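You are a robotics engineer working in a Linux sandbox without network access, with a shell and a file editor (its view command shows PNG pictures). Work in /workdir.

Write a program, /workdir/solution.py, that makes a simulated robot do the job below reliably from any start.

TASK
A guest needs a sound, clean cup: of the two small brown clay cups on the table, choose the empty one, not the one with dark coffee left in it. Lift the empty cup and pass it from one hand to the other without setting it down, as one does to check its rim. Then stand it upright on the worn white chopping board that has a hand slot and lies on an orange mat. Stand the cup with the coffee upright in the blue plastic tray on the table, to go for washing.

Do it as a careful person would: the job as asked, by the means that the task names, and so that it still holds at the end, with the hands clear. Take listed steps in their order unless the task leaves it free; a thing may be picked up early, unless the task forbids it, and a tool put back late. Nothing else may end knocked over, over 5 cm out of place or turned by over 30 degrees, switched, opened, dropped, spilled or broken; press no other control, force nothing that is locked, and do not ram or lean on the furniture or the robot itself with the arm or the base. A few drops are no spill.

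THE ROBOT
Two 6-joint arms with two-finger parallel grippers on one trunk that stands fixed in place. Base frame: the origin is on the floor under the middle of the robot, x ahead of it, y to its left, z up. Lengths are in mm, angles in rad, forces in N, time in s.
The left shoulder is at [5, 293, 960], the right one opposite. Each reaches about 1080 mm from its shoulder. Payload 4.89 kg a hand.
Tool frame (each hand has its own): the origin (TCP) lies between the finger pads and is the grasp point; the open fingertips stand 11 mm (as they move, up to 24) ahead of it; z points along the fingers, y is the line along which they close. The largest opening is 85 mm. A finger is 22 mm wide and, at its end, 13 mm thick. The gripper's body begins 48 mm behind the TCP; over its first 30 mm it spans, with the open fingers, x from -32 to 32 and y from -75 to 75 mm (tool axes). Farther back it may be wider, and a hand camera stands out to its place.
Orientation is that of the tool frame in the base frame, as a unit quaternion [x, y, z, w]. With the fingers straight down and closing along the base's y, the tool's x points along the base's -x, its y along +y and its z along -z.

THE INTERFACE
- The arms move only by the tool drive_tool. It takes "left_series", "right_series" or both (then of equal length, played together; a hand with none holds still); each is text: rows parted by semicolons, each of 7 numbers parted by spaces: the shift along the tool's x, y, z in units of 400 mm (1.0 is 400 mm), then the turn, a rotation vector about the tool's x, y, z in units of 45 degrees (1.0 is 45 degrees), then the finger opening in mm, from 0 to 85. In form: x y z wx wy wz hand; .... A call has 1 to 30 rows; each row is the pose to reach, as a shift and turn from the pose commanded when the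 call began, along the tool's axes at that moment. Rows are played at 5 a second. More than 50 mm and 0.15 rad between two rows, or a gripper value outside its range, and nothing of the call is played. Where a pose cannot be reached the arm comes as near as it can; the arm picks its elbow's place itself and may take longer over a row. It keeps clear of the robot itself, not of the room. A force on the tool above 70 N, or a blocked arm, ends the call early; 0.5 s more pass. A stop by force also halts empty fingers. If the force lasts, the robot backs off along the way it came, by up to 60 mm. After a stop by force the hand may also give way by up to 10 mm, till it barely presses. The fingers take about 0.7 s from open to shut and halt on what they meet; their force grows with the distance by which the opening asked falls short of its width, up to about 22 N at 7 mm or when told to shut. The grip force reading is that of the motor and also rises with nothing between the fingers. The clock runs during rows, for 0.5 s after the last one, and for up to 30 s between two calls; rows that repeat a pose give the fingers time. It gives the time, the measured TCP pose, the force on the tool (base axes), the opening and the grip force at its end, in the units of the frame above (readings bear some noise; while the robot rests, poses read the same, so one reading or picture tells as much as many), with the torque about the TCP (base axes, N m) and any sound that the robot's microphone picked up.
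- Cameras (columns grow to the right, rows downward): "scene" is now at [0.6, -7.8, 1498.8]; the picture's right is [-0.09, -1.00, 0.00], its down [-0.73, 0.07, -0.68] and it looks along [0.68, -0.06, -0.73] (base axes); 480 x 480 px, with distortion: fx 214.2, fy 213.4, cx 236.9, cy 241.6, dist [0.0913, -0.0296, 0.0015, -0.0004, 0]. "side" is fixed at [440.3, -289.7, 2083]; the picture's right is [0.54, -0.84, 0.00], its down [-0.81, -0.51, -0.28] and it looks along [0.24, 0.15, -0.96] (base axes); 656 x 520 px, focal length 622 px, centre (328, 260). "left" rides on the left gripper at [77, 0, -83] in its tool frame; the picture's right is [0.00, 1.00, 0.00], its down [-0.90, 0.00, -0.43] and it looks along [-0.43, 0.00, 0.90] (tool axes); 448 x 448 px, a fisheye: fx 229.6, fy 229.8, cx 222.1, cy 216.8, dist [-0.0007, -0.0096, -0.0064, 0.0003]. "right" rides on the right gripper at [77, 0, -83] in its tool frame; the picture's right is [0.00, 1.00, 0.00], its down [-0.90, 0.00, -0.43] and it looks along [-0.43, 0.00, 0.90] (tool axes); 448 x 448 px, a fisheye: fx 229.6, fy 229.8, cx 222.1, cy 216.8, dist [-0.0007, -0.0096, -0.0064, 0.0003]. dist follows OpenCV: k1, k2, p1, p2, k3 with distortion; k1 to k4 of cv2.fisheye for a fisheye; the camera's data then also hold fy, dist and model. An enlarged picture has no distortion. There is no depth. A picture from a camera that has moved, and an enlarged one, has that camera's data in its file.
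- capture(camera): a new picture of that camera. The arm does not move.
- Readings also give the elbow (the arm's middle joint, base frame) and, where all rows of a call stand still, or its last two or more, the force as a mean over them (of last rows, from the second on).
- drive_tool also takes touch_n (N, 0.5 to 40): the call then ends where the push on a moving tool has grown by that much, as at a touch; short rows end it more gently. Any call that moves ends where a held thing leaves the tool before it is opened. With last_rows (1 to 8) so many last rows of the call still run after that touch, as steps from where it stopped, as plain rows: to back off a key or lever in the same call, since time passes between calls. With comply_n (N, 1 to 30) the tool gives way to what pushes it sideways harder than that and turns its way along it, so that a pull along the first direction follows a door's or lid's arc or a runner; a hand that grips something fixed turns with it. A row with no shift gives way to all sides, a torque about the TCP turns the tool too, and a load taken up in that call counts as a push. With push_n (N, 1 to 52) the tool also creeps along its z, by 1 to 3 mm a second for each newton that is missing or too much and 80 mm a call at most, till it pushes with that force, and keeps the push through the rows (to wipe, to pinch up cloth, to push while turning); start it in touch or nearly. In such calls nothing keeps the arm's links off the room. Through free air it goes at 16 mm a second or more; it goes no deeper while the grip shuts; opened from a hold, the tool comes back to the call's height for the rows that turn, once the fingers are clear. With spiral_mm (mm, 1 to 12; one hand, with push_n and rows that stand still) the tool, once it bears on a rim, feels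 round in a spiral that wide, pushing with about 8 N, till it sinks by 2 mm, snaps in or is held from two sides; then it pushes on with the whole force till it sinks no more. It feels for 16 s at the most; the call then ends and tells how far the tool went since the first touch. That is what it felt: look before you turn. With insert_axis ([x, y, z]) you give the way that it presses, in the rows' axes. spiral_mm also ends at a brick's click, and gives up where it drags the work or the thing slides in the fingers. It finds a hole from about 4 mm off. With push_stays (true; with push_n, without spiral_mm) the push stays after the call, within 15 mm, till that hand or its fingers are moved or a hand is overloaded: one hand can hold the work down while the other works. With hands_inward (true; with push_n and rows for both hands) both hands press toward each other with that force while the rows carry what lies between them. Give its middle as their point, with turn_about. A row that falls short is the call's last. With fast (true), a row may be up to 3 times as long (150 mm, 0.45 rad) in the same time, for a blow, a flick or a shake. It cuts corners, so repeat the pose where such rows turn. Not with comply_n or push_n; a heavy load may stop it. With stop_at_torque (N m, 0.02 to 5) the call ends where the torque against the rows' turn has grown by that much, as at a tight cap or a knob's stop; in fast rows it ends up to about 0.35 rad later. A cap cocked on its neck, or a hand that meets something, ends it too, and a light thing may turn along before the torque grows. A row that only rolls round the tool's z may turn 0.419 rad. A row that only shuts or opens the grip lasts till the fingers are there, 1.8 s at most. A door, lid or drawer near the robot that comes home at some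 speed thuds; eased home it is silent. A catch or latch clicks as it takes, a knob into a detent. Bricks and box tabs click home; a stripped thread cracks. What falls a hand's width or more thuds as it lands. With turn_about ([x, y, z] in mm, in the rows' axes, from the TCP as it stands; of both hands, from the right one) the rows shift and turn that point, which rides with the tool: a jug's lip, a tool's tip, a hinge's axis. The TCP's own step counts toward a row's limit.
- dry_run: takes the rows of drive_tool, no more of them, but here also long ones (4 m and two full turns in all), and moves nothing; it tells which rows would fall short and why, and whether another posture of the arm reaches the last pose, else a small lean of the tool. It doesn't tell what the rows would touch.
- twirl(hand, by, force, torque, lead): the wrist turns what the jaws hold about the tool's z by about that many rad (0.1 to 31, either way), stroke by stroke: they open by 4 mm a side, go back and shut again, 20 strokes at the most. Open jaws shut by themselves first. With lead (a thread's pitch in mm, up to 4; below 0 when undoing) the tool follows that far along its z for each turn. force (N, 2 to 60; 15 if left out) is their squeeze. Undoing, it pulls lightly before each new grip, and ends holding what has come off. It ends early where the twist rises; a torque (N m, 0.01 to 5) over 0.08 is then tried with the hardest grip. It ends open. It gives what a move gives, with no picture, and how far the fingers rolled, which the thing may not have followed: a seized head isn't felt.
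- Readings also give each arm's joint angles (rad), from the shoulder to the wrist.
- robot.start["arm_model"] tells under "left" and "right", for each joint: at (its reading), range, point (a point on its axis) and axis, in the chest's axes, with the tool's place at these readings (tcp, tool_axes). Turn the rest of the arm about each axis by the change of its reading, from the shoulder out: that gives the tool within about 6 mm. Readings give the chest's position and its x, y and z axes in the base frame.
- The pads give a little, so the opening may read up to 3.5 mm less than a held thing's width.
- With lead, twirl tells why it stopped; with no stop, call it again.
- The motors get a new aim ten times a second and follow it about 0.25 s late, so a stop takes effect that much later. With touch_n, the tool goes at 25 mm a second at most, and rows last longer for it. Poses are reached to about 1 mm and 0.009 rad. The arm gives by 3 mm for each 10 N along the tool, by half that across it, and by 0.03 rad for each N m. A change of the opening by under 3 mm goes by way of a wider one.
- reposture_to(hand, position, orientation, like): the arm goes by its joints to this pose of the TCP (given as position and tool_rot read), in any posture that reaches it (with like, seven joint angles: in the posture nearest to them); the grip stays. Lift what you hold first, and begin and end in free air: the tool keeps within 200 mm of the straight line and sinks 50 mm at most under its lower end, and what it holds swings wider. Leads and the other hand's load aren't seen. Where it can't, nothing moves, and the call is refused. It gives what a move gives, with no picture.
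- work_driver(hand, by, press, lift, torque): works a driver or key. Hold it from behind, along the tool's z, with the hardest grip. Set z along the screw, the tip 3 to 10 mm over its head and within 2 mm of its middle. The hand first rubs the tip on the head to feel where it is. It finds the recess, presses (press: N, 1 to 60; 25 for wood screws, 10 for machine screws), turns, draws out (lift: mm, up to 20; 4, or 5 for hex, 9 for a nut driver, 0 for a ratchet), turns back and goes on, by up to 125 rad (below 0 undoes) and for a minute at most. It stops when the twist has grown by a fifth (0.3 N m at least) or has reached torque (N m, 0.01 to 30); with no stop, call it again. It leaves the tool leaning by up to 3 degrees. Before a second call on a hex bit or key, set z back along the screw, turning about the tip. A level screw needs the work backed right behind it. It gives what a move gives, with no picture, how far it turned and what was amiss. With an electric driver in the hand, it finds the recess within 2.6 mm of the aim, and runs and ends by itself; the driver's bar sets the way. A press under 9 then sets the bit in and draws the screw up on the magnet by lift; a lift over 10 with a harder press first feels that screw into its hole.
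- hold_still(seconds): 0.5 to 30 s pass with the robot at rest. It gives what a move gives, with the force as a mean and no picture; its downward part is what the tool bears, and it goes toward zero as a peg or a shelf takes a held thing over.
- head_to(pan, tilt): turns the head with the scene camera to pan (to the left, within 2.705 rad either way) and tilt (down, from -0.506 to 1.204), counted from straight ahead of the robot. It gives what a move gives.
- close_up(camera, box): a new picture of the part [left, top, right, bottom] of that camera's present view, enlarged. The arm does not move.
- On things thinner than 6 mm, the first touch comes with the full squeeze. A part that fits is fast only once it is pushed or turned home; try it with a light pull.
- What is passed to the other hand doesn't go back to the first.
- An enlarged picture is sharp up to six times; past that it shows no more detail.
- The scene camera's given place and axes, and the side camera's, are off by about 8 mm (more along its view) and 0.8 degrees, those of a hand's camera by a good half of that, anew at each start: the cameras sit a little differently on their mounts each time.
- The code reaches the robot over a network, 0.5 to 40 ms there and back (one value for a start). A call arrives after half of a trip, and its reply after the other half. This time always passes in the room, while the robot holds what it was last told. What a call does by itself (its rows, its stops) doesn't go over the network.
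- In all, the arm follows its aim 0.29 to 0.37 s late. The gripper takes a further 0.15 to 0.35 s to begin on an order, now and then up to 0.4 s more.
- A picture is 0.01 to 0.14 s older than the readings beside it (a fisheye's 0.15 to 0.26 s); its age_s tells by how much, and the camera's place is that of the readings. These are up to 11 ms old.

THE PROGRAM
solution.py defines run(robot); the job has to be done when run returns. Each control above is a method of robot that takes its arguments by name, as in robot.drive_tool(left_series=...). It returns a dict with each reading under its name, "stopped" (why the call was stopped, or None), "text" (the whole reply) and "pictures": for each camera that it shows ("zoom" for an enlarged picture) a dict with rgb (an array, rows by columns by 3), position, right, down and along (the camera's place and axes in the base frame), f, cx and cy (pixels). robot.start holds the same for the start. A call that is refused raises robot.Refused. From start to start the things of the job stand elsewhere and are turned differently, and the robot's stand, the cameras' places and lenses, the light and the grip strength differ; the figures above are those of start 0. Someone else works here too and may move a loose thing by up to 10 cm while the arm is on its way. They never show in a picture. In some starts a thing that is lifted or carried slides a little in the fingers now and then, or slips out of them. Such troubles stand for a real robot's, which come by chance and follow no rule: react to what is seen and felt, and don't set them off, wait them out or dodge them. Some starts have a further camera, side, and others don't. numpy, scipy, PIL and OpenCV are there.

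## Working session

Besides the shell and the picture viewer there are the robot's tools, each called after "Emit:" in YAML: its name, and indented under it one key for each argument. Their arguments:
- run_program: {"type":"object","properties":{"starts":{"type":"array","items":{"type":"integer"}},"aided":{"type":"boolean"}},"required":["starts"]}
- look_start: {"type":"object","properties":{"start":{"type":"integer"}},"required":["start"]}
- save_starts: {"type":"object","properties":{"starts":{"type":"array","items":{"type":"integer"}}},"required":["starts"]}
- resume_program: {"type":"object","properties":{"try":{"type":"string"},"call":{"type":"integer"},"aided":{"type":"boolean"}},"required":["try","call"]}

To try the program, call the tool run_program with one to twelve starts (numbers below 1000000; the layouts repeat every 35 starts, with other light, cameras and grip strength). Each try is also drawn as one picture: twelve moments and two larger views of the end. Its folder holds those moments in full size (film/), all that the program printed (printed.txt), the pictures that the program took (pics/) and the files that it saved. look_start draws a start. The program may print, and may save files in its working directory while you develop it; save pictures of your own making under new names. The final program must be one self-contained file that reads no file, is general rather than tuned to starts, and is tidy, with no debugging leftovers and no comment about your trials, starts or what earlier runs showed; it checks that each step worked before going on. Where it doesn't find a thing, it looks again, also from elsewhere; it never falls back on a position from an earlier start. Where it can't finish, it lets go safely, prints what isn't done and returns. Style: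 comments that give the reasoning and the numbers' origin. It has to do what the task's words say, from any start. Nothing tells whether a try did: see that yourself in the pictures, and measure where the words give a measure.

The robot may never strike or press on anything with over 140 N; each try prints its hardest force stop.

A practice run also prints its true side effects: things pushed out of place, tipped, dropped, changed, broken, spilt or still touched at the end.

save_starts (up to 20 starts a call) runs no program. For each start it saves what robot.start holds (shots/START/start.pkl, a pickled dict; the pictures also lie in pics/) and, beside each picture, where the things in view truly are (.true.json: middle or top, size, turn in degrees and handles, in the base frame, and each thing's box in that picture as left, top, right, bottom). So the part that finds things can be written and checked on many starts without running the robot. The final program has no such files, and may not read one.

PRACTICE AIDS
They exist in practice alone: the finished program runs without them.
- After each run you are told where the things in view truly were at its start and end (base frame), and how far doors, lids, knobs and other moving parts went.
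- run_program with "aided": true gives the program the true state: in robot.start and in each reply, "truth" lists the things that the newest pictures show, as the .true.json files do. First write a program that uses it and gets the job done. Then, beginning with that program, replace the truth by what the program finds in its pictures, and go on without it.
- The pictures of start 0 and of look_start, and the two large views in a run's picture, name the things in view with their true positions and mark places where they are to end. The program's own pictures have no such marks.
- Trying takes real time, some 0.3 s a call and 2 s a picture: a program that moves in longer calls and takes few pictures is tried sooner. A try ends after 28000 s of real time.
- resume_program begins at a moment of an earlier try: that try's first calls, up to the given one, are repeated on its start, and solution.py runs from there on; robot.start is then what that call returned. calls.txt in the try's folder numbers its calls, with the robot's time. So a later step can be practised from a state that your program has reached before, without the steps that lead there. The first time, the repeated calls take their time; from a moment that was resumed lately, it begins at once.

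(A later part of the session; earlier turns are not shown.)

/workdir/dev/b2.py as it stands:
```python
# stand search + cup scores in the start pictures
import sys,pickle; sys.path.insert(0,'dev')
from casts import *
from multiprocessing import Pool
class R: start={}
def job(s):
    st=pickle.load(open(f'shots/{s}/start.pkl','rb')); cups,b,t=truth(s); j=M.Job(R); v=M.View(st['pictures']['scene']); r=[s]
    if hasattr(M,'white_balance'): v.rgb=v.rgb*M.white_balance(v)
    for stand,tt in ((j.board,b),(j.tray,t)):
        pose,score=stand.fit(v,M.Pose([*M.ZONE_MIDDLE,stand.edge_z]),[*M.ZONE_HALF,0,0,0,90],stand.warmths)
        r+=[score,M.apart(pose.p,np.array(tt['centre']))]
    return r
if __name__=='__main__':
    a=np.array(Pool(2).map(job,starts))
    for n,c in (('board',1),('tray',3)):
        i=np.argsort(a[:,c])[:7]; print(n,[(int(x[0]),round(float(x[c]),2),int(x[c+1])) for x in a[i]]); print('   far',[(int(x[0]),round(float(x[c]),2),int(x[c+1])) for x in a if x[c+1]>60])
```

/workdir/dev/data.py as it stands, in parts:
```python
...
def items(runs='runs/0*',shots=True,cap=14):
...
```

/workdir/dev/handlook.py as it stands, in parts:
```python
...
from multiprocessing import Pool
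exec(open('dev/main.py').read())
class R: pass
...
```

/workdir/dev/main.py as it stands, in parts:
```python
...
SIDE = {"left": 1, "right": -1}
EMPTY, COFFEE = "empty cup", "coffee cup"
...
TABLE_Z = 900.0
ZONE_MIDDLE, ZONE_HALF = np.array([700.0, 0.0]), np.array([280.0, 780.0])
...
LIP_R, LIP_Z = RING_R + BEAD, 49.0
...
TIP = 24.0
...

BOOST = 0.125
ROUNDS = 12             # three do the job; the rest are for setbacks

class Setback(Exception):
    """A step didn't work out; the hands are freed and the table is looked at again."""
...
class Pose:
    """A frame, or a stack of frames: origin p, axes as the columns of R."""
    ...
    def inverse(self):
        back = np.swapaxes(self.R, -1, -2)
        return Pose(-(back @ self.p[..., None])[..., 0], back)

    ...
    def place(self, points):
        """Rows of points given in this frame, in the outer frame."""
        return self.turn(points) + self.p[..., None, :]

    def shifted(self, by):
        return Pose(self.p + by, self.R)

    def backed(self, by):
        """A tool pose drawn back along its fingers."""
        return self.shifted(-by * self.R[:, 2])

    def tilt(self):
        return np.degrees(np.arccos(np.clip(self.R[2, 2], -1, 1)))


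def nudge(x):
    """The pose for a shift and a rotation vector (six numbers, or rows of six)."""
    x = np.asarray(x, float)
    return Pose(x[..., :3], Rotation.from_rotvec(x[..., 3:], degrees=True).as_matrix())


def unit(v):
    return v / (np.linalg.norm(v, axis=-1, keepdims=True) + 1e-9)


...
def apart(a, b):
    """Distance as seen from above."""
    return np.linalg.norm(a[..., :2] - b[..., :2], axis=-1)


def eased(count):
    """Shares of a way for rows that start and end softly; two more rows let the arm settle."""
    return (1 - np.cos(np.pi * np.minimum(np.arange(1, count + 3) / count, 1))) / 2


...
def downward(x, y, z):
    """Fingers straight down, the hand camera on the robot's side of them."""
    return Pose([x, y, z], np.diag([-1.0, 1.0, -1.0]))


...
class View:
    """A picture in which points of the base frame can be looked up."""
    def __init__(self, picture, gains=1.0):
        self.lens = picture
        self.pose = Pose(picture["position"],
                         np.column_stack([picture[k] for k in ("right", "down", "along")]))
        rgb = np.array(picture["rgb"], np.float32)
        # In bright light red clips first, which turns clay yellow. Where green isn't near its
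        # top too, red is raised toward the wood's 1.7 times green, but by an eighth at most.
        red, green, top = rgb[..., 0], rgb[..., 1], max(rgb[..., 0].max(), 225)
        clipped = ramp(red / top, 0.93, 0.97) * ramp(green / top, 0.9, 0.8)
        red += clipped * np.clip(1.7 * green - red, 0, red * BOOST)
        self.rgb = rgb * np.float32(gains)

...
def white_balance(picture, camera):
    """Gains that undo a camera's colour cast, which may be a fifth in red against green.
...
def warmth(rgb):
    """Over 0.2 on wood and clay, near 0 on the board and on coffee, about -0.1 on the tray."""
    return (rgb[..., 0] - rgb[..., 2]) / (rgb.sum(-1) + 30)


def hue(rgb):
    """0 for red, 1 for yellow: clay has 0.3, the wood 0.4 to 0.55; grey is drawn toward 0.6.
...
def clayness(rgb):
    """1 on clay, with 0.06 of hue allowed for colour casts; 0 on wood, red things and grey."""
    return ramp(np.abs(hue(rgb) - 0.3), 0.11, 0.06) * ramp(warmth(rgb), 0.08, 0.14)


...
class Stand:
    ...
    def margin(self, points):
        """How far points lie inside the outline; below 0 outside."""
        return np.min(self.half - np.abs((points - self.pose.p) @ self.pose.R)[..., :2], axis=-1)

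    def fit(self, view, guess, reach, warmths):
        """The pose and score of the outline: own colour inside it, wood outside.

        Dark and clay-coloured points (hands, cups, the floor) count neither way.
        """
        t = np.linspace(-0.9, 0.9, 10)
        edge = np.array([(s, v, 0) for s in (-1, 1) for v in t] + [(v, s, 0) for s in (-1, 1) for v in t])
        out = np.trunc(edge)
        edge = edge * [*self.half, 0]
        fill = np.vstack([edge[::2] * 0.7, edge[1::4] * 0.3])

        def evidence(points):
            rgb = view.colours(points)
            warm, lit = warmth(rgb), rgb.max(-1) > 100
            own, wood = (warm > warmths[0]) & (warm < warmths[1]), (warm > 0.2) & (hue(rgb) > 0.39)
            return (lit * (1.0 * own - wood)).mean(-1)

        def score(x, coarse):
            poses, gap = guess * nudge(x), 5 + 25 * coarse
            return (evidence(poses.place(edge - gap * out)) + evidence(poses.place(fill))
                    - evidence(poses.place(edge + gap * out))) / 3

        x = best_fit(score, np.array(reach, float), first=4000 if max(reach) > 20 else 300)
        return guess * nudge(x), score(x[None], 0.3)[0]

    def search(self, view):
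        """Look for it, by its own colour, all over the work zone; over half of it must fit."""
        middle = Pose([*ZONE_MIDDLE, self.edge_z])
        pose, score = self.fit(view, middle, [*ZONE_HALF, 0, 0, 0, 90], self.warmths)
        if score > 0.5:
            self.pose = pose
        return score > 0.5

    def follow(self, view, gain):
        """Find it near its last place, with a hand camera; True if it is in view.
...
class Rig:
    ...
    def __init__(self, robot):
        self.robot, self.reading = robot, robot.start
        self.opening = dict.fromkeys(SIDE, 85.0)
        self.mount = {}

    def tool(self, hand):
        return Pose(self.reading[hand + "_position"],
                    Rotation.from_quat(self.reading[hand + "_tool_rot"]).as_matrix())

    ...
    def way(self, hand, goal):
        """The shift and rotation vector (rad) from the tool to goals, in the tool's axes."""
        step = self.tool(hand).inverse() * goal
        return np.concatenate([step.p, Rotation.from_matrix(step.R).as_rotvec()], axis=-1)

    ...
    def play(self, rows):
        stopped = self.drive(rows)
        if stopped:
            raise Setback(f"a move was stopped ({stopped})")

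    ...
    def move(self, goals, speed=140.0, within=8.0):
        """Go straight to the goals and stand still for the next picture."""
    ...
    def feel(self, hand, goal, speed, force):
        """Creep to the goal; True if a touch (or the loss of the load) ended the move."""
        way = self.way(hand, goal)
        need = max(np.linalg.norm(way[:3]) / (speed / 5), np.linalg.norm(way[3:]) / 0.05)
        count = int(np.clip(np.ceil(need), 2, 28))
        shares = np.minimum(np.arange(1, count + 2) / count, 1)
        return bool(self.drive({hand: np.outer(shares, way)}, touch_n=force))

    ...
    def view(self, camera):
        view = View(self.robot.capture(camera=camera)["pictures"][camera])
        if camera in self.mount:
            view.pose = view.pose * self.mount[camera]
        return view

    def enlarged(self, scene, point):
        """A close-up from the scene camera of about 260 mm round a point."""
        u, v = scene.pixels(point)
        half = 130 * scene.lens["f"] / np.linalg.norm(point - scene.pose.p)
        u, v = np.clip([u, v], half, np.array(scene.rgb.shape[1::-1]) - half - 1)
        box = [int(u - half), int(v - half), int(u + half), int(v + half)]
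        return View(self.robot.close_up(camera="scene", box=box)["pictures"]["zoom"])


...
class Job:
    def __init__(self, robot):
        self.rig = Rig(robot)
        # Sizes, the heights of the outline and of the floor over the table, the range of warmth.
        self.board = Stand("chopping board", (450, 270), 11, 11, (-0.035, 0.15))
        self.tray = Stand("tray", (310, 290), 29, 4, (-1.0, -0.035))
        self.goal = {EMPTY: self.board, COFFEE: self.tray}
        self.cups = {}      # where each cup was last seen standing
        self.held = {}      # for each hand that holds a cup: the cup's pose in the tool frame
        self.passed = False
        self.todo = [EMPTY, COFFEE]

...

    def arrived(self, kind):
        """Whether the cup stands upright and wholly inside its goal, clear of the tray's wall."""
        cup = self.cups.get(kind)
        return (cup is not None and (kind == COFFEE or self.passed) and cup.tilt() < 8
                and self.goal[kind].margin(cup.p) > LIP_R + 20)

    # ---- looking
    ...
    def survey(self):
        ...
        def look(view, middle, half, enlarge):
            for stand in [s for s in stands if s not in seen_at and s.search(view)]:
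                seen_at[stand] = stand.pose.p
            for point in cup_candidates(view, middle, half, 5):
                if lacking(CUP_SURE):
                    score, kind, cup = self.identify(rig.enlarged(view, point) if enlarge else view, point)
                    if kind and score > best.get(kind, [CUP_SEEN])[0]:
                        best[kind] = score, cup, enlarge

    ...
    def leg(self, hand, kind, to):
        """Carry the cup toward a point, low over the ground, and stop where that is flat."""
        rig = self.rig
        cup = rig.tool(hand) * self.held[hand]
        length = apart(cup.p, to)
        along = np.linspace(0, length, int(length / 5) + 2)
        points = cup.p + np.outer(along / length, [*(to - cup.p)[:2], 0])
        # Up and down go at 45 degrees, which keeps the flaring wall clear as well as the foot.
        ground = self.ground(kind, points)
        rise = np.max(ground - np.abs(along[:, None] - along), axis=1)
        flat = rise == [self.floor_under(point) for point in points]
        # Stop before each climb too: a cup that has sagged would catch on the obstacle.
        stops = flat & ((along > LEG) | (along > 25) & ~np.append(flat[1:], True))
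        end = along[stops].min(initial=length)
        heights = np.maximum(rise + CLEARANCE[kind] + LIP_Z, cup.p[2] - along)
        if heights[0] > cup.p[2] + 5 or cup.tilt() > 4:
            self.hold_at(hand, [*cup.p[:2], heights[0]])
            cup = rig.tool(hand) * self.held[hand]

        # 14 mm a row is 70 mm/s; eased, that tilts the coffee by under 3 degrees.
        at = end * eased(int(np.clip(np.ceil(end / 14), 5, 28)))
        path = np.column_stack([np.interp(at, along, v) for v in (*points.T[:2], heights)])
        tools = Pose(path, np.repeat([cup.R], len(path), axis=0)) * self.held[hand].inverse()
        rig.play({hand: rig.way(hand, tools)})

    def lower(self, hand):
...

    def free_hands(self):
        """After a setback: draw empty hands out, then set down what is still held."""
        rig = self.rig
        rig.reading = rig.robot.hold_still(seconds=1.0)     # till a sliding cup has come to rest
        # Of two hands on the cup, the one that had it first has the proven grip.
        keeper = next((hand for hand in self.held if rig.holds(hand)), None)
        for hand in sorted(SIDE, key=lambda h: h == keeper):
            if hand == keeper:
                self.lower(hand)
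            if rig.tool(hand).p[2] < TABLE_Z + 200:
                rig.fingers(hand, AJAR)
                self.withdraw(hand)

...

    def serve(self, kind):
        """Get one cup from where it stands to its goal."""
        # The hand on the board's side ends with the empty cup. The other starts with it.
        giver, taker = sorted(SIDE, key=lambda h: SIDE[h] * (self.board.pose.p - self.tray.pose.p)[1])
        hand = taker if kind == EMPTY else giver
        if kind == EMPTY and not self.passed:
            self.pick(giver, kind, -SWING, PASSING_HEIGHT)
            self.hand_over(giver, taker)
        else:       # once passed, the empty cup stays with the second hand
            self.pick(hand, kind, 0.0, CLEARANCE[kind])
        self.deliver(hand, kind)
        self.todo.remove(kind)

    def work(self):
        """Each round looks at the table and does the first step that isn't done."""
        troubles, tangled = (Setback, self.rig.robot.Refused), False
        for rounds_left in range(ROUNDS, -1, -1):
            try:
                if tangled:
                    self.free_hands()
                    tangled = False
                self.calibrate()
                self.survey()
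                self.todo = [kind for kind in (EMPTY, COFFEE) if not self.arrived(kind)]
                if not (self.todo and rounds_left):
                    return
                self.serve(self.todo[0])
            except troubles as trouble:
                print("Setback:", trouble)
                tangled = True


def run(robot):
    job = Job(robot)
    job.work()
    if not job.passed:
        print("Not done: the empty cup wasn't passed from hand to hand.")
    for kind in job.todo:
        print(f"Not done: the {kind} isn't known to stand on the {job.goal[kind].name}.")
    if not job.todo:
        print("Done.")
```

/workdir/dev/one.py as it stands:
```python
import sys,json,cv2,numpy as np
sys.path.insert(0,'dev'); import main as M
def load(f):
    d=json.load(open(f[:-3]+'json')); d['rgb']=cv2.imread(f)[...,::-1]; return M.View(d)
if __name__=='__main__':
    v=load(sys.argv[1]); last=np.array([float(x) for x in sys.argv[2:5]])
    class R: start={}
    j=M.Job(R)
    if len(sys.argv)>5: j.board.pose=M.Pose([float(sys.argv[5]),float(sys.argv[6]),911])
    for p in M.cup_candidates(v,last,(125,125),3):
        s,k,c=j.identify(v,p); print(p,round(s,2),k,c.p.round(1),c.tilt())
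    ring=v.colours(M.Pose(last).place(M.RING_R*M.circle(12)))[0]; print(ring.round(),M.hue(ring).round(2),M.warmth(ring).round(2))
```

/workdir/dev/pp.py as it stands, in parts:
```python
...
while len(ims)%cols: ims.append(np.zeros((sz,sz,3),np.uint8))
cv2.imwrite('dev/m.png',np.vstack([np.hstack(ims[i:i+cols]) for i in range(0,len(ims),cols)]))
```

```bash
cd /workdir; python3 - <<'E'
s=open('dev/main.py').read()
def rep(a,b):
    global s
    assert s.count(a)==1,(s.count(a),a); s=s.replace(a,b)
rep('BOOST = 0.125\n','')
rep("but by an eighth at most.","but by a fifth at most.")
rep("red * BOOST)","red / 5)")

# white balance in the rig
rep('''        self.mount = {}

''','''        self.mount, self.gains = {}, {}

''')
rep('''        view = View(self.robot.capture(camera=camera)["pictures"][camera])
''','''        picture = self.robot.capture(camera=camera)["pictures"][camera]
        # A camera keeps its cast, so its first picture settles the gains.
        view = View(picture, self.gains.setdefault(camera, white_balance(picture, camera)))
''')
rep('''        return View(self.robot.close_up(camera="scene", box=box)["pictures"]["zoom"])''',
    '''        return View(self.robot.close_up(camera="scene", box=box)["pictures"]["zoom"], self.gains["scene"])''')
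rep('"""Over 0.2 on wood and clay, near 0 on the board and on coffee, about -0.1 on the tray."""',
    '"""Over 0.2 on wood and clay, 0.06 on the board, -0.08 on the tray; 0 where they are bleached."""')

# stands
rep('''    def fit(self, view, guess, reach, warmths):
        """The pose and score of the outline: own colour inside it, wood outside.

        Dark and clay-coloured points (hands, cups, the floor) count neither way.
        """''','''    def fit(self, view, guess, reach, warmths, others=()):
        """The pose and score of the outline: own colour inside it, wood outside, off the others.

        Dark and clay-coloured points (hands, cups, the floor) count neither way.
        """''')
rep('''                    - evidence(poses.place(edge + gap * out))) / 3
''','''                    - evidence(poses.place(edge + gap * out))) / 3 - sum(s.margin(poses.p) > 0 for s in others)
''')
rep('''    def search(self, view):
        """Look for it, by its own colour, all over the work zone; over half of it must fit."""
        middle = Pose([*ZONE_MIDDLE, self.edge_z])
        pose, score = self.fit(view, middle, [*ZONE_HALF, 0, 0, 0, 90], self.warmths)''',
'''    def search(self, view, others):
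        """Look for it, by its own colour, all over the work zone; over half of it must fit."""
        middle = Pose([*ZONE_MIDDLE, self.edge_z])
        pose, score = self.fit(view, middle, [*ZONE_HALF, 0, 0, 0, 90], self.warmths, others)''')
rep('''            for stand in [s for s in stands if s not in seen_at and s.search(view)]:
                seen_at[stand] = stand.pose.p
''','''            for stand in stands:
                if stand not in seen_at and stand.search(view, seen_at):
                    seen_at[stand] = stand.pose.p
''')
rep('''        # Sizes, the heights of the outline and of the floor over the table, the range of warmth.
''','''        # Sizes, the heights of the outline and of the floor over the table, the range of warmth.
        # Both ranges take in bleached white; the board, which is sought first, is told by its size.
''')
rep("(-1.0, -0.035))","(-1.0, 0.025))")
rep('''        self.passed = False
        self.todo''','''        self.tray_home = None       # where the tray stood before a cup came near enough to shove it
        self.passed = False
        self.todo''')

rep('''    def arrived(self, kind):
        """Whether the cup stands upright and wholly inside its goal, clear of the tray's wall."""
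        cup = self.cups.get(kind)
        return (cup is not None and (kind == COFFEE or self.passed) and cup.tilt() < 8
                and self.goal[kind].margin(cup.p) > LIP_R + 20)
''','''    def shoved(self):
        """Whether the tray is out of place: 50 is allowed, and its outline may be 15 off."""
        return self.tray_home is not None and apart(self.tray.pose.p, self.tray_home) > 35

    def arrived(self, kind):
        """Whether the cup stands upright and wholly inside its goal, clear of the tray's wall."""
        cup = self.cups.get(kind)
        room = 60 if self.shoved() else 20      # for the fingers that are to draw the tray back
        return (cup is not None and (kind == COFFEE or self.passed) and cup.tilt() < 8
                and self.goal[kind].margin(cup.p) > LIP_R + room)
''')

rep('''        # 14 mm a row is 70 mm/s; eased, that tilts the coffee by under 3 degrees.
        at = end * eased(int(np.clip(np.ceil(end / 14), 5, 28)))
        path = np.column_stack([np.interp(at, along, v) for v in (*points.T[:2], heights)])
        tools = Pose(path, np.repeat([cup.R], len(path), axis=0)) * self.held[hand].inverse()
        rig.play({hand: rig.way(hand, tools)})
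''','''        # A wrist that leans away from the robot costs 100 of reach, so it is swung round sideways.
        ahead, aside, _ = -rig.tool(hand).R[:, 2]
        turn = np.degrees(np.arctan(max(ahead, 0) / aside))
        # 14 mm a row is 70 mm/s; eased, that tilts the coffee by under 3 degrees.
        shares = eased(int(np.clip(np.ceil(max(end / 14, abs(turn) / 4)), 5, 28)))
        path = np.column_stack([np.interp(end * shares, along, v) for v in (*points.T[:2], heights)])
        cups = Pose(path, nudge(np.outer(shares, [0, 0, 0, 0, 0, turn])).R @ cup.R)
        if self.tray_home is None and self.tray.margin(path).max() > -LIP_R:
            self.tray_home = self.tray.pose.p
        rig.play({hand: rig.way(hand, cups * self.held[hand].inverse())})
''')

rep('''    def free_hands(self):''','''    def put_tray_back(self, hand):
        """Hook the shut fingers behind the tray's wall and draw it back to where it stood.

        A cup that sags on its way over the wall shoves the light tray with about 1 N, too little
        to be felt in time.
        """
        rig, tray = self.rig, self.tray
        rig.opening[hand] = 0.0
        for _ in range(4):
            # From 130 nearer to the robot, the gripper doesn't hide the far half of the tray.
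            rig.move({hand: downward(tray.pose.p[0] - 130, tray.pose.p[1], TABLE_Z + 250)})
            if not tray.follow(rig.view(hand), 0.0):
                break
            if not self.shoved():
                self.tray_home = None
                return
            # Pulled in line with its middle, the tray doesn't turn. The tips go down 38 inside the
            # outline, to 8 over the floor; their half width and the wall leave them 15 of play.
            back = self.tray_home - tray.pose.p
            hook = tray.pose.p + back * np.min((tray.half - 38) / (np.abs(back @ tray.pose.R)[:2] + 1e-6))
            hook = downward(*hook[:2], tray.floor_z + 8 + TIP)
            rig.move({hand: hook.backed(70)})
            if rig.feel(hand, hook, 25.0, 3.0):
                raise Setback("the fingers met something over the tray")
            rig.move({hand: hook.shifted(back + 15 * unit(back))}, 40.0)
            rig.move({hand: hook.shifted(back).backed(80)}, 60.0)
        raise Setback("the tray isn't back in its place")

    def free_hands(self):''')

rep('''    def serve(self, kind):
        """Get one cup from where it stands to its goal."""
        # The hand on the board's side ends with the empty cup. The other starts with it.
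        giver, taker = sorted(SIDE, key=lambda h: SIDE[h] * (self.board.pose.p - self.tray.pose.p)[1])
        hand = taker if kind == EMPTY else giver
''','''    def next_step(self):
        """Get the next cup from where it stands to its goal; after the cups, see to the tray."""
        # The hand on the board's side ends with the empty cup. The other starts with it.
        giver, taker = sorted(SIDE, key=lambda h: SIDE[h] * (self.board.pose.p - self.tray.pose.p)[1])
        if not self.todo:
            self.put_tray_back(giver)
            return
        kind = self.todo[0]
        hand = taker if kind == EMPTY else giver
''')
rep('''                if not (self.todo and rounds_left):
                    return
                self.serve(self.todo[0])
''','''                if not (rounds_left and (self.todo or self.shoved())):
                    return
                self.next_step()
''')
rep('''    if not job.todo:
        print("Done.")''','''    if job.shoved():
        print("Not done: the tray was shoved and isn't back in its place.")
    elif not job.todo:
        print("Done.")''')
open('dev/main.py','w').write(s)

s=open('dev/b2.py').read()
a=s.index("    if hasattr"); b=s.index("    return r")
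s=s[:a]+'''    seen=[]
    for stand,tt in ((j.board,b),(j.tray,t)):
        pose,score=stand.fit(v,M.Pose([*M.ZONE_MIDDLE,stand.edge_z]),[*M.ZONE_HALF,0,0,0,90],stand.warmths,seen); stand.pose=pose; seen.append(stand)
        r+=[score,M.apart(pose.p,np.array(tt['centre']))]
'''+s[b:]
open('dev/b2.py','w').write(s)
E
python3 dev/b2.py
for r in 'runs/01[4-7]_*'; do python3 - <<'E'
import glob,re,numpy as np
E={}
for d in sorted(glob.glob('runs/01[3-7]_*')):
    ctx=None
    for l in open(d+'/log.txt'):
        if l.startswith('> '): ctx=l.split()[1]
        if l.startswith('  stand tray') and 'search' not in l:
            m=re.search(r'err \[([^\]]*)\]',l)
            if m: E.setdefault(ctx,[]).append(np.hypot(*map(float,m.group(1).split())))
for k,v in E.items(): print(k,len(v),np.percentile(v,[50,90,99,100]).round(1))
E
done
```

```text
board [(130, 0.24, 26), (124, 0.63, 28), (13, 0.64, 19), (131, 0.67, 45), (142, 0.67, 46), (156, 0.67, 59), (134, 0.68, 31)]
   far []
tray [(124, 0.54, 16), (25, 0.55, 10), (103, 0.57, 31), (163, 0.57, 38), (131, 0.57, 9), (119, 0.58, 21), (10, 0.58, 14)]
   far []
survey 131 [ 8.9 15.3 25.4 29.1]
deliver 180 [ 8.7 15.3 22.1 22.1]
```

```bash
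cd /workdir; cat > /tmp/t.py <<'E'
import sys,glob; sys.path.insert(0,'dev')
from one import *
from multiprocessing import Pool
class R: start={}
def job(d):
    r=[]
    for f in [sorted(glob.glob(d+'/pics/*_scene.png'))[k] for k in (1,-1)]:
        v=load(f); 
        if not r: g=M.white_balance(v.lens,'scene')
        v=M.View(v.lens,g); j=M.Job(R); seen=[]
        for s in (j.board,j.tray):
            s.pose,sc=s.fit(v,M.Pose([*M.ZONE_MIDDLE,s.edge_z]),[*M.ZONE_HALF,0,0,0,90],s.warmths,seen); seen.append(s); r.append(sc)
    return r
D=sorted(glob.glob('runs/01[3-79]_*')); a=np.array(Pool(2).map(job,D))
print(np.percentile(a,[0,5,50],axis=0).round(2)); print([D[i] for i in a.argmin(0)])
E
python3 /tmp/t.py; sed -i 's/^_wrap(Stand, .search.*$/_wrap(Stand, "search", lambda r, s, *a: s.pose and _stand((s.pose, float(_Q[-1])), s, "search"))/; s/for _n in (.survey., .pick./for _n in ("put_tray_back", "survey", "pick"/' dev/debug.py; grep -n "_n in" dev/debug.py; cat dev/main.py dev/debug.py > solution.py; python3 -c "import solution"
```

```text
[[0.61 0.58 0.57 0.51]
 [0.72 0.6  0.68 0.51]
 [1.   0.69 0.95 0.62]]
['runs/013_start13', 'runs/016_start40', 'runs/013_start13', 'runs/016_start43']
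49:for _n in ("put_tray_back", "survey", "pick", 'take', 'hand_over', 'deliver', 'lower', 'free_hands', 'work'): _enter(_n)
```

```bash
cd /workdir; cat > /tmp/t.py <<'E'
import sys,glob; sys.path.insert(0,'dev')
from one import *
from multiprocessing import Pool
class R: start={}
def job(d):
    f=sorted(glob.glob(d+'/pics/*_scene.png')); g=M.white_balance(load(f[1]).lens,'scene'); v=M.View(load(f[-1]).lens,g); j=M.Job(R); seen=[]
    for s in (j.board,j.tray): s.pose,sc=s.fit(v,M.Pose([*M.ZONE_MIDDLE,s.edge_z]),[*M.ZONE_HALF,0,0,0,90],s.warmths,seen); seen.append(s)
    for s in seen: s.half=s.half+130
    k=M.Job(R); false=[s.fit(v,M.Pose([*M.ZONE_MIDDLE,s.edge_z]),[*M.ZONE_HALF,0,0,0,90],s.warmths,seen)[1] for s in (k.board,k.tray)]
    for s in seen: s.half=s.half-130
    # the board's outline on the tray
    false.append(k.board.fit(v,j.tray.pose,[100,100,0,0,0,90],k.board.warmths)[1])
    return v,j,false
D=sorted(glob.glob('runs/01[3-79]_*')); r=Pool(2).map(job,D); print(np.max([x[2] for x in r],0))
ims=[]
for i in (D.index('runs/016_start43'),D.index('runs/016_start40'),D.index('runs/013_start13')):
    v,j,_=r[i]; rgb=v.rgb; w=M.warmth(rgb); lit=rgb.max(-1)>100
    m=np.dstack([lit*(w>.2)*(M.hue(rgb)>.39),lit*(w>-.035)*(w<.15),lit*(w<.025)])*255
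    ims.append(np.hstack([rgb.clip(0,255)[200:330,30:450],m[200:330,30:450]]))
cv2.imwrite('dev/m.png',cv2.resize(np.vstack(ims)[...,::-1].astype(np.uint8),None,fx=1.7,fy=1.7))
E
python3 /tmp/t.py
```

```text
[0.18611111 0.38611111 0.21944444]
```

View /workdir/dev/m.png

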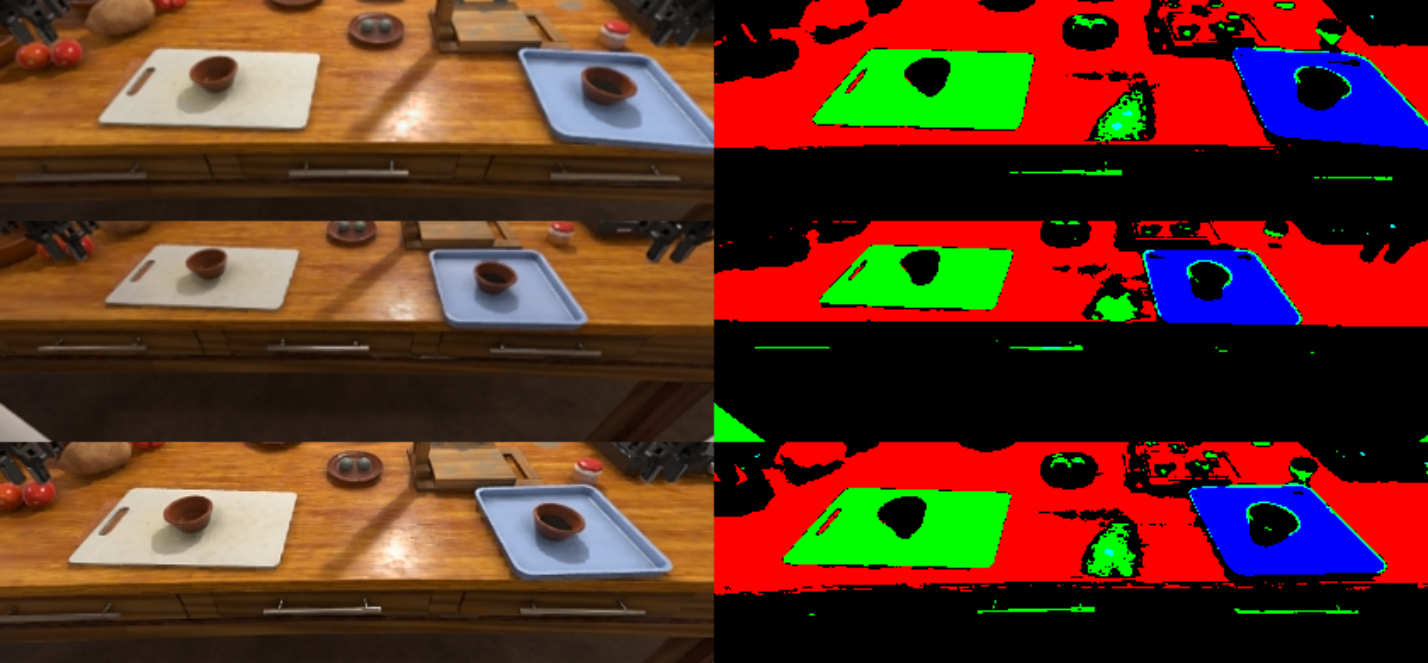

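```bash
cd /workdir; python3 - <<'E'
s=open('dev/main.py').read()
def rep(a,b):
    global s
    assert s.count(a)==1,(s.count(a),a); s=s.replace(a,b)
rep('''        """Look for it, by its own colour, all over the work zone; over half of it must fit."""
''','''        """Look for it, by its own colour, all over the work zone; True if it is found."""
''')
rep('''        if score > 0.5:
            self.pose = pose
        return score > 0.5
''','''        # Half of it fits even with a cup on it and its side in view; a patch of glare gets 0.4.
        found = score > 0.45
        if found:
            self.pose = pose
        return found
''')
open('dev/main.py','w').write(s)
E
cat dev/main.py dev/debug.py > solution.py
```

```text
(no output)
```

Emit:
run_program:
  starts: [3152,9462,130,134,115,153,104,107,112,151]
  aided: true

```text
start 3152: the program ran to its end; ended at 140 s after 87 calls; force stops 0; side effects: none; picture: runs/027_start3152/film.png
truly, at the start (base frame, mm): clay salsa cup middle [648.0, 65.0, 926.0], turned 26.0 degrees; worn chopping board top [774.0, 423.0, 911.0], turned -93.0 degrees; clay salsa cup middle [679.0, -117.0, 926.0], turned 118.0 degrees; plastic tray middle [750.0, -360.0, 914.0], turned -90.0 degrees; worn chopping board middle [774.0, 423.0, 906.0], turned -93.0 degrees
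truly, at the end (base frame, mm): clay salsa cup middle [770.0, 419.0, 937.0], turned 107.0 degrees; worn chopping board top [774.0, 423.0, 911.0], turned -93.0 degrees; clay salsa cup middle [767.0, -363.0, 930.0], turned 118.0 degrees; plastic tray middle [750.0, -360.0, 914.0], turned -90.0 degrees; worn chopping board middle [774.0, 423.0, 906.0], turned -93.0 degrees; non-slip mat middle [808.0, 538.0, 901.0], turned -85.0 degrees; fourth table drawer middle [784.0, -465.0, 782.0], slid to 0.0 (shut 0.0, open 330.0)
truly, parts that move: fourth table drawer slides from 0 (shut) to 330 (open) mm: 0 at the start, 0 to 0 on the way, 0 at the end; second table drawer slides from 0 (shut) to 330 (open) mm: 0 at the start, 0 to 0 on the way, 0 at the end; third table drawer slides from 0 (shut) to 330 (open) mm: 0 at the start, 0 to 0 on the way, 0 at the end; tortilla press lever turns from -1 (shut) to 112 (open) degrees: 112 at the start, 112 to 112 on the way, 112 at the end; kitchen timer dial turns from 0 (shut) to 355 (open) degrees: 0 at the start, 0 to 0 on the way, 0 at the end
Done.

start 9462: the program ran to its end; ended at 140 s after 87 calls; force stops 0; side effects: none; picture: runs/027_start9462/film.png
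truly, at the start (base frame, mm): clay salsa cup middle [568.0, -81.0, 926.0], turned -176.0 degrees; worn chopping board top [674.0, 323.0, 911.0], turned -93.0 degrees; clay salsa cup middle [714.0, -124.0, 926.0], turned -66.0 degrees; plastic tray middle [650.0, -460.0, 914.0], turned -90.0 degrees; tortilla press lever middle [920.0, -201.0, 1170.0], turned to 112.0 degrees (shut -1.0, open 112.0); worn chopping board middle [674.0, 323.0, 906.0], turned -93.0 degrees
truly, at the end (base frame, mm): clay salsa cup middle [671.0, 327.0, 937.0], turned -99.0 degrees; worn chopping board top [674.0, 323.0, 911.0], turned -93.0 degrees; clay salsa cup middle [648.0, -460.0, 930.0], turned -63.0 degrees; plastic tray middle [650.0, -460.0, 914.0], turned -90.0 degrees; non-slip mat middle [708.0, 438.0, 901.0], turned -85.0 degrees; worn chopping board middle [674.0, 323.0, 906.0], turned -93.0 degrees; plum tomato middle [772.0, 734.0, 929.0]; fourth table drawer middle [684.0, -565.0, 782.0], slid to 0.0 (shut 0.0, open 330.0); second table drawer middle [684.0, 585.0, 782.0], slid to 0.0 (shut 0.0, open 330.0); plum tomato middle [758.0, 803.0, 930.0]; kitchen timer dial middle [860.0, -720.0, 948.0], turned to 0.0 degrees (shut 0.0, open 355.0); kitchen timer middle [860.0, -720.0, 917.0], turned -90.0 degrees
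truly, parts that move: tortilla press lever turns from -1 (shut) to 112 (open) degrees: 112 at the start, 112 to 112 on the way, 112 at the end; fourth table drawer slides from 0 (shut) to 330 (open) mm: 0 at the start, 0 to 0 on the way, 0 at the end; second table drawer slides from 0 (shut) to 330 (open) mm: 0 at the start, 0 to 0 on the way, 0 at the end; kitchen timer dial turns from 0 (shut) to 355 (open) degrees: 0 at the start, 0 to 0 on the way, 0 at the end; third table drawer slides from 0 (shut) to 330 (open) mm: 0 at the start, 0 to 0 on the way, 0 at the end
Done.

start 130: the program ran to its end; ended at 133 s after 84 calls; force stops 0; side effects: none; picture: runs/027_start130/film.png
truly, at the start (base frame, mm): clay salsa cup middle [675.0, 7.0, 926.0], turned -102.0 degrees; worn chopping board top [724.0, 323.0, 911.0], turned -93.0 degrees; clay salsa cup middle [708.0, -181.0, 926.0], turned -101.0 degrees; plastic tray middle [700.0, -460.0, 914.0], turned -90.0 degrees; worn chopping board middle [724.0, 323.0, 906.0], turned -93.0 degrees; third table drawer middle [734.0, 10.0, 782.0], slid to 0.0 (shut 0.0, open 330.0); non-slip mat middle [758.0, 438.0, 901.0], turned -85.0 degrees
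truly, at the end (base frame, mm): clay salsa cup middle [725.0, 336.0, 937.0], turned -28.0 degrees; worn chopping board top [724.0, 323.0, 911.0], turned -93.0 degrees; clay salsa cup middle [694.0, -460.0, 930.0], turned -101.0 degrees; plastic tray middle [700.0, -460.0, 914.0], turned -90.0 degrees; non-slip mat middle [758.0, 438.0, 901.0], turned -85.0 degrees; worn chopping board middle [724.0, 323.0, 906.0], turned -93.0 degrees; plum tomato middle [822.0, 734.0, 929.0]; fourth table drawer middle [734.0, -565.0, 782.0], slid to 0.0 (shut 0.0, open 330.0); second table drawer middle [734.0, 585.0, 782.0], slid to 0.0 (shut 0.0, open 330.0); plum tomato middle [808.0, 803.0, 930.0]
truly, parts that move: third table drawer slides from 0 (shut) to 330 (open) mm: 0 at the start, 0 to 0 on the way, 0 at the end; fourth table drawer slides from 0 (shut) to 330 (open) mm: 0 at the start, 0 to 0 on the way, 0 at the end; second table drawer slides from 0 (shut) to 330 (open) mm: 0 at the start, 0 to 0 on the way, 0 at the end; tortilla press lever turns from -1 (shut) to 112 (open) degrees: 112 at the start, 112 to 112 on the way, 112 at the end; kitchen timer dial turns from 0 (shut) to 355 (open) degrees: 0 at the start, 0 to 0 on the way, 0 at the end
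Done.

start 134: the program ran to its end; ended at 152 s after 99 calls; force stops 0; side effects: none; picture: runs/027_start134/film.png
truly, at the start (base frame, mm): clay salsa cup middle [654.0, 83.0, 926.0], turned -70.0 degrees; worn chopping board top [724.0, 423.0, 911.0], turned -93.0 degrees; clay salsa cup middle [707.0, -75.0, 926.0], turned -177.0 degrees; plastic tray middle [700.0, -360.0, 914.0], turned -90.0 degrees; worn chopping board middle [724.0, 423.0, 906.0], turned -93.0 degrees; tortilla press lever middle [970.0, -101.0, 1170.0], turned to 112.0 degrees (shut -1.0, open 112.0); third table drawer middle [734.0, 110.0, 782.0], slid to 0.0 (shut 0.0, open 330.0)
truly, at the end (base frame, mm): clay salsa cup middle [726.0, 421.0, 937.0], turned 29.0 degrees; worn chopping board top [724.0, 423.0, 911.0], turned -93.0 degrees; clay salsa cup middle [697.0, -355.0, 930.0], turned -175.0 degrees; plastic tray middle [700.0, -360.0, 914.0], turned -90.0 degrees; worn chopping board middle [724.0, 423.0, 906.0], turned -93.0 degrees; non-slip mat middle [758.0, 538.0, 901.0], turned -85.0 degrees; fourth table drawer middle [734.0, -465.0, 782.0], slid to 0.0 (shut 0.0, open 330.0); kitchen timer dial middle [910.0, -620.0, 948.0], turned to 0.0 degrees (shut 0.0, open 355.0); second table drawer middle [734.0, 685.0, 782.0], slid to 0.0 (shut 0.0, open 330.0); kitchen timer middle [910.0, -620.0, 917.0], turned -90.0 degrees
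truly, parts that move: tortilla press lever turns from -1 (shut) to 112 (open) degrees: 112 at the start, 112 to 112 on the way, 112 at the end; third table drawer slides from 0 (shut) to 330 (open) mm: 0 at the start, 0 to 0 on the way, 0 at the end; fourth table drawer slides from 0 (shut) to 330 (open) mm: 0 at the start, 0 to 0 on the way, 0 at the end; kitchen timer dial turns from 0 (shut) to 355 (open) degrees: 0 at the start, 0 to 0 on the way, 0 at the end; second table drawer slides from 0 (shut) to 330 (open) mm: 0 at the start, 0 to 0 on the way, 0 at the end
Done.

start 115: the program ran to its end; ended at 144 s after 93 calls; force stops 0; side effects: none; picture: runs/027_start115/film.png
truly, at the start (base frame, mm): clay salsa cup middle [632.0, 23.0, 926.0], turned -121.0 degrees; worn chopping board top [724.0, 373.0, 911.0], turned -93.0 degrees; clay salsa cup middle [798.0, -72.0, 926.0], turned -81.0 degrees; plastic tray middle [700.0, -410.0, 914.0], turned -90.0 degrees; worn chopping board middle [724.0, 373.0, 906.0], turned -93.0 degrees
truly, at the end (base frame, mm): clay salsa cup middle [722.0, 378.0, 937.0], turned -42.0 degrees; worn chopping board top [724.0, 373.0, 911.0], turned -93.0 degrees; clay salsa cup middle [697.0, -402.0, 930.0], turned -80.0 degrees; plastic tray middle [700.0, -410.0, 914.0], turned -90.0 degrees; non-slip mat middle [758.0, 488.0, 901.0], turned -85.0 degrees; worn chopping board middle [724.0, 373.0, 906.0], turned -93.0 degrees; fourth table drawer middle [734.0, -515.0, 782.0], slid to 0.0 (shut 0.0, open 330.0); second table drawer middle [734.0, 635.0, 782.0], slid to 0.0 (shut 0.0, open 330.0); plum tomato middle [822.0, 784.0, 929.0]; kitchen timer dial middle [910.0, -670.0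, 948.0], turned to 0.0 degrees (shut 0.0, open 355.0)
truly, parts that move: fourth table drawer slides from 0 (shut) to 330 (open) mm: 0 at the start, 0 to 0 on the way, 0 at the end; second table drawer slides from 0 (shut) to 330 (open) mm: 0 at the start, 0 to 0 on the way, 0 at the end; kitchen timer dial turns from 0 (shut) to 355 (open) degrees: 0 at the start, 0 to 0 on the way, 0 at the end; third table drawer slides from 0 (shut) to 330 (open) mm: 0 at the start, 0 to 0 on the way, 0 at the end; tortilla press lever turns from -1 (shut) to 112 (open) degrees: 112 at the start, 112 to 112 on the way, 112 at the end; kitchen scale tare button slides from 0 (shut) to 2 (open) mm: -0 at the start, -0 to -0 on the way, -0 at the end
Done.

start 153: the program ran to its end; ended at 138 s after 85 calls; force stops 0; side effects: none; picture: runs/027_start153/film.png
truly, at the start (base frame, mm): clay salsa cup middle [596.0, 29.0, 926.0], turned -134.0 degrees; worn chopping board top [674.0, 373.0, 911.0], turned -93.0 degrees; clay salsa cup middle [696.0, -169.0, 926.0], turned 23.0 degrees; plastic tray middle [645.0, -502.0, 914.0], turned 92.0 degrees; tortilla press lever middle [920.0, -151.0, 1170.0], turned to 112.0 degrees (shut -1.0, open 112.0); fourth table drawer middle [684.0, -515.0, 782.0], slid to 0.0 (shut 0.0, open 330.0); tortilla press middle [920.0, -371.0, 967.0], turned -90.0 degrees
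truly, at the end (base frame, mm): clay salsa cup middle [686.0, 389.0, 937.0], turned -59.0 degrees; worn chopping board top [674.0, 373.0, 911.0], turned -93.0 degrees; clay salsa cup middle [636.0, -507.0, 930.0], turned 26.0 degrees; plastic tray middle [645.0, -502.0, 914.0], turned 92.0 degrees; non-slip mat middle [708.0, 488.0, 901.0], turned -85.0 degrees; worn chopping board middle [674.0, 373.0, 906.0], turned -93.0 degrees; fourth table drawer middle [684.0, -515.0, 782.0], slid to 0.0 (shut 0.0, open 330.0); kitchen timer dial middle [860.0, -670.0, 948.0], turned to 0.0 degrees (shut 0.0, open 355.0); plum tomato middle [772.0, 784.0, 929.0]; second table drawer middle [684.0, 635.0, 782.0], slid to 0.0 (shut 0.0, open 330.0); kitchen timer middle [860.0, -670.0, 917.0], turned -90.0 degrees; plum tomato middle [758.0, 853.0, 930.0]
truly, parts that move: tortilla press lever turns from -1 (shut) to 112 (open) degrees: 112 at the start, 112 to 112 on the way, 112 at the end; fourth table drawer slides from 0 (shut) to 330 (open) mm: 0 at the start, 0 to 0 on the way, 0 at the end; kitchen timer dial turns from 0 (shut) to 355 (open) degrees: 0 at the start, 0 to 0 on the way, 0 at the end; second table drawer slides from 0 (shut) to 330 (open) mm: 0 at the start, 0 to 0 on the way, 0 at the end; third table drawer slides from 0 (shut) to 330 (open) mm: 0 at the start, 0 to 0 on the way, 0 at the end
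Done.

start 104: the program ran to its end; ended at 181 s after 125 calls; force stops 0; side effects: none; picture: runs/027_start104/film.png
truly, at the start (base frame, mm): clay salsa cup middle [625.0, 14.0, 926.0], turned 26.0 degrees; worn chopping board top [724.0, 373.0, 911.0], turned -93.0 degrees; clay salsa cup middle [810.0, -19.0, 926.0], turned -16.0 degrees; plastic tray middle [680.0, -315.0, 914.0], turned 88.0 degrees; worn chopping board middle [724.0, 373.0, 906.0], turned -93.0 degrees; tortilla press lever middle [970.0, -151.0, 1170.0], turned to 112.0 degrees (shut -1.0, open 112.0); non-slip mat middle [758.0, 488.0, 901.0], turned -85.0 degrees
truly, at the end (base frame, mm): clay salsa cup middle [719.0, 373.0, 937.0], turned 95.0 degrees; worn chopping board top [724.0, 373.0, 911.0], turned -93.0 degrees; clay salsa cup middle [681.0, -314.0, 930.0], turned -12.0 degrees; plastic tray middle [680.0, -315.0, 914.0], turned 88.0 degrees; non-slip mat middle [758.0, 488.0, 901.0], turned -85.0 degrees; worn chopping board middle [724.0, 373.0, 906.0], turned -93.0 degrees; fourth table drawer middle [734.0, -515.0, 782.0], slid to 0.0 (shut 0.0, open 330.0); second table drawer middle [734.0, 635.0, 782.0], slid to 0.0 (shut 0.0, open 330.0); plum tomato middle [822.0, 784.0, 929.0]; kitchen timer dial middle [910.0, -670.0, 948.0], turned to 0.0 degrees (shut 0.0, open 355.0)
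truly, parts that move: tortilla press lever turns from -1 (shut) to 112 (open) degrees: 112 at the start, 112 to 112 on the way, 112 at the end; fourth table drawer slides from 0 (shut) to 330 (open) mm: 0 at the start, 0 to 0 on the way, 0 at the end; second table drawer slides from 0 (shut) to 330 (open) mm: 0 at the start, 0 to 0 on the way, 0 at the end; kitchen timer dial turns from 0 (shut) to 355 (open) degrees: 0 at the start, 0 to 0 on the way, 0 at the end; third table drawer slides from 0 (shut) to 330 (open) mm: 0 at the start, 0 to 0 on the way, 0 at the end; kitchen scale tare button slides from 0 (shut) to 2 (open) mm: -0 at the start, -0 to -0 on the way, -0 at the end
Done.

start 107: the program ran to its end; ended at 133 s after 82 calls; force stops 0; side effects: none; picture: runs/027_start107/film.png
truly, at the start (base frame, mm): clay salsa cup middle [648.0, 65.0, 926.0], turned 26.0 degrees; worn chopping board top [774.0, 423.0, 911.0], turned -93.0 degrees; clay salsa cup middle [679.0, -117.0, 926.0], turned 118.0 degrees; plastic tray middle [750.0, -360.0, 914.0], turned -90.0 degrees; worn chopping board middle [774.0, 423.0, 906.0], turned -93.0 degrees
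truly, at the end (base frame, mm): clay salsa cup middle [771.0, 425.0, 937.0], turned 92.0 degrees; worn chopping board top [774.0, 423.0, 911.0], turned -93.0 degrees; clay salsa cup middle [744.0, -359.0, 930.0], turned 122.0 degrees; plastic tray middle [750.0, -360.0, 914.0], turned -90.0 degrees; worn chopping board middle [774.0, 423.0, 906.0], turned -93.0 degrees; non-slip mat middle [808.0, 538.0, 901.0], turned -85.0 degrees; fourth table drawer middle [784.0, -465.0, 782.0], slid to 0.0 (shut 0.0, open 330.0)
truly, parts that move: fourth table drawer slides from 0 (shut) to 330 (open) mm: 0 at the start, 0 to 0 on the way, 0 at the end; third table drawer slides from 0 (shut) to 330 (open) mm: 0 at the start, 0 to 0 on the way, 0 at the end; tortilla press lever turns from -1 (shut) to 112 (open) degrees: 112 at the start, 112 to 112 on the way, 112 at the end; second table drawer slides from 0 (shut) to 330 (open) mm: 0 at the start, 0 to 0 on the way, 0 at the end; kitchen timer dial turns from 0 (shut) to 355 (open) degrees: 0 at the start, 0 to 0 on the way, 0 at the end
Done.

start 112: the program crashed; ended at 141 s after 91 calls; force stops 0; side effects: salsa cup is still touched; picture: runs/027_start112/film.png
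truly, at the start (base frame, mm): clay salsa cup middle [604.0, 45.0, 926.0], turned -42.0 degrees; worn chopping board top [724.0, 373.0, 911.0], turned -93.0 degrees; clay salsa cup middle [797.0, -23.0, 926.0], turned -107.0 degrees; plastic tray middle [685.0, -361.0, 914.0], turned -1.0 degrees
truly, at the end (base frame, mm): clay salsa cup middle [726.0, 374.0, 937.0], turned 31.0 degrees; worn chopping board top [724.0, 373.0, 911.0], turned -93.0 degrees; clay salsa cup middle [796.0, -23.0, 941.0], turned -108.0 degrees; plastic tray middle [685.0, -361.0, 914.0], turned -1.0 degrees; third table drawer middle [734.0, 60.0, 782.0], slid to 0.0 (shut 0.0, open 330.0); masa ball middle [970.0, -47.0, 924.0]; masa ball middle [970.0, 7.0, 924.0]; clay side plate middle [970.0, -20.0, 913.0], turned -90.0 degrees; tortilla press lever middle [970.0, -151.0, 1170.0], turned to 112.0 degrees (shut -1.0, open 112.0); non-slip mat middle [758.0, 488.0, 901.0], turned -85.0 degrees; worn chopping board middle [724.0, 373.0, 906.0], turned -93.0 degrees; tortilla press middle [970.0, -371.0, 967.0], turned -90.0 degrees; second table drawer middle [734.0, 635.0, 782.0], slid to 0.0 (shut 0.0, open 330.0); plum tomato middle [822.0, 784.0, 929.0]; kitchen scale tare button middle [1184.0, -105.0, 919.0], slid to -0.0 (shut 0.0, open 2.0)
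truly, parts that move: fourth table drawer slides from 0 (shut) to 330 (open) mm: 0 at the start, 0 to 0 on the way, 0 at the end; second table drawer slides from 0 (shut) to 330 (open) mm: 0 at the start, 0 to 0 on the way, 0 at the end; kitchen timer dial turns from 0 (shut) to 355 (open) degrees: 0 at the start, 0 to 0 on the way, 0 at the end; third table drawer slides from 0 (shut) to 330 (open) mm: 0 at the start, 0 to 0 on the way, 0 at the end; tortilla press lever turns from -1 (shut) to 112 (open) degrees: 112 at the start, 112 to 112 on the way, 112 at the end; kitchen scale tare button slides from 0 (shut) to 2 (open) mm: -0 at the start, -0 to -0 on the way, -0 at the end
solution.py:773: RuntimeWarning: invalid value encountered in scalar divide
  turn = np.degrees(np.arctan(max(ahead, 0) / aside))
  r = _umath_linalg.det(a, signature=signature)
Traceback (most recent call last):
  File "solution.py", line 987, in run
    _run(_Robot(robot))
    ~~~~^^^^^^^^^^^^^^^
  File "solution.py", line 903, in run
    job.work()
    ~~~~~~~~^^
  File "solution.py", line 957, in g
    try: return f(self, *a, **k)
                ~^^^^^^^^^^^^^^^
  File "solution.py", line 895, in work
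    self.next_step()
    ~~~~~~~~~~~~~~^^
  File "solution.py", line 879, in next_step
    self.deliver(hand, kind)
    ~~~~~~~~~~~~^^^^^^^^^^^^
  File "solution.py", line 957, in g
    try: return f(self, *a, **k)
                ~^^^^^^^^^^^^^^^
  File "solution.py", line 809, in deliver
    self.leg(hand, kind, np.array([to[0] + 30, *cup.p[1:]]) if far_out else to)
    ~~~~~~~~^^^^^^^^^^^^^^^^^^^^^^^^^^^^^^^^^^^^^^^^^^^^^^^^^^^^^^^^^^^^^^^^^^^
  File "solution.py", line 780, in leg
    rig.play({hand: rig.way(hand, cups * self.held[hand].inverse())})
                    ~~~~~~~^^^^^^^^^^^^^^^^^^^^^^^^^^^^^^^^^^^^^^^^
  File "solution.py", line 417, in way
    return np.concatenate([step.p, Rotation.from_matrix(step.R).as_rotvec()], axis=-1)
                                   ~~~~~~~~~~~~~~~~~~~~^^^^^^^^
  File "scipy/spatial/transform/_rotation.pyx", line 1159, in scipy.spatial.transform._rotation.Rotation.from_matrix
numpy.linalg.LinAlgError: SVD did not converge

start 151: the program ran to its end; ended at 133 s after 82 calls; force stops 0; side effects: none; picture: runs/027_start151/film.png
truly, at the start (base frame, mm): clay salsa cup middle [712.0, -26.0, 926.0], turned 5.0 degrees; worn chopping board top [724.0, 373.0, 911.0], turned -93.0 degrees; clay salsa cup middle [751.0, -149.0, 926.0], turned 173.0 degrees; plastic tray middle [700.0, -410.0, 914.0], turned -90.0 degrees
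truly, at the end (base frame, mm): clay salsa cup middle [725.0, 373.0, 937.0], turned 92.0 degrees; worn chopping board top [724.0, 373.0, 911.0], turned -93.0 degrees; clay salsa cup middle [693.0, -400.0, 930.0], turned 177.0 degrees; plastic tray middle [700.0, -410.0, 914.0], turned -90.0 degrees; non-slip mat middle [758.0, 488.0, 901.0], turned -85.0 degrees; worn chopping board middle [724.0, 373.0, 906.0], turned -93.0 degrees; fourth table drawer middle [734.0, -515.0, 782.0], slid to 0.0 (shut 0.0, open 330.0); second table drawer middle [734.0, 635.0, 782.0], slid to 0.0 (shut 0.0, open 330.0); plum tomato middle [822.0, 784.0, 929.0]; kitchen timer dial middle [910.0, -670.0, 948.0], turned to 0.0 degrees (shut 0.0, open 355.0)
truly, parts that move: fourth table drawer slides from 0 (shut) to 330 (open) mm: 0 at the start, 0 to 0 on the way, 0 at the end; second table drawer slides from 0 (shut) to 330 (open) mm: 0 at the start, 0 to 0 on the way, 0 at the end; kitchen timer dial turns from 0 (shut) to 355 (open) degrees: 0 at the start, 0 to 0 on the way, 0 at the end; third table drawer slides from 0 (shut) to 330 (open) mm: 0 at the start, 0 to 0 on the way, 0 at the end; tortilla press lever turns from -1 (shut) to 112 (open) degrees: 112 at the start, 112 to 112 on the way, 112 at the end
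Done.
```

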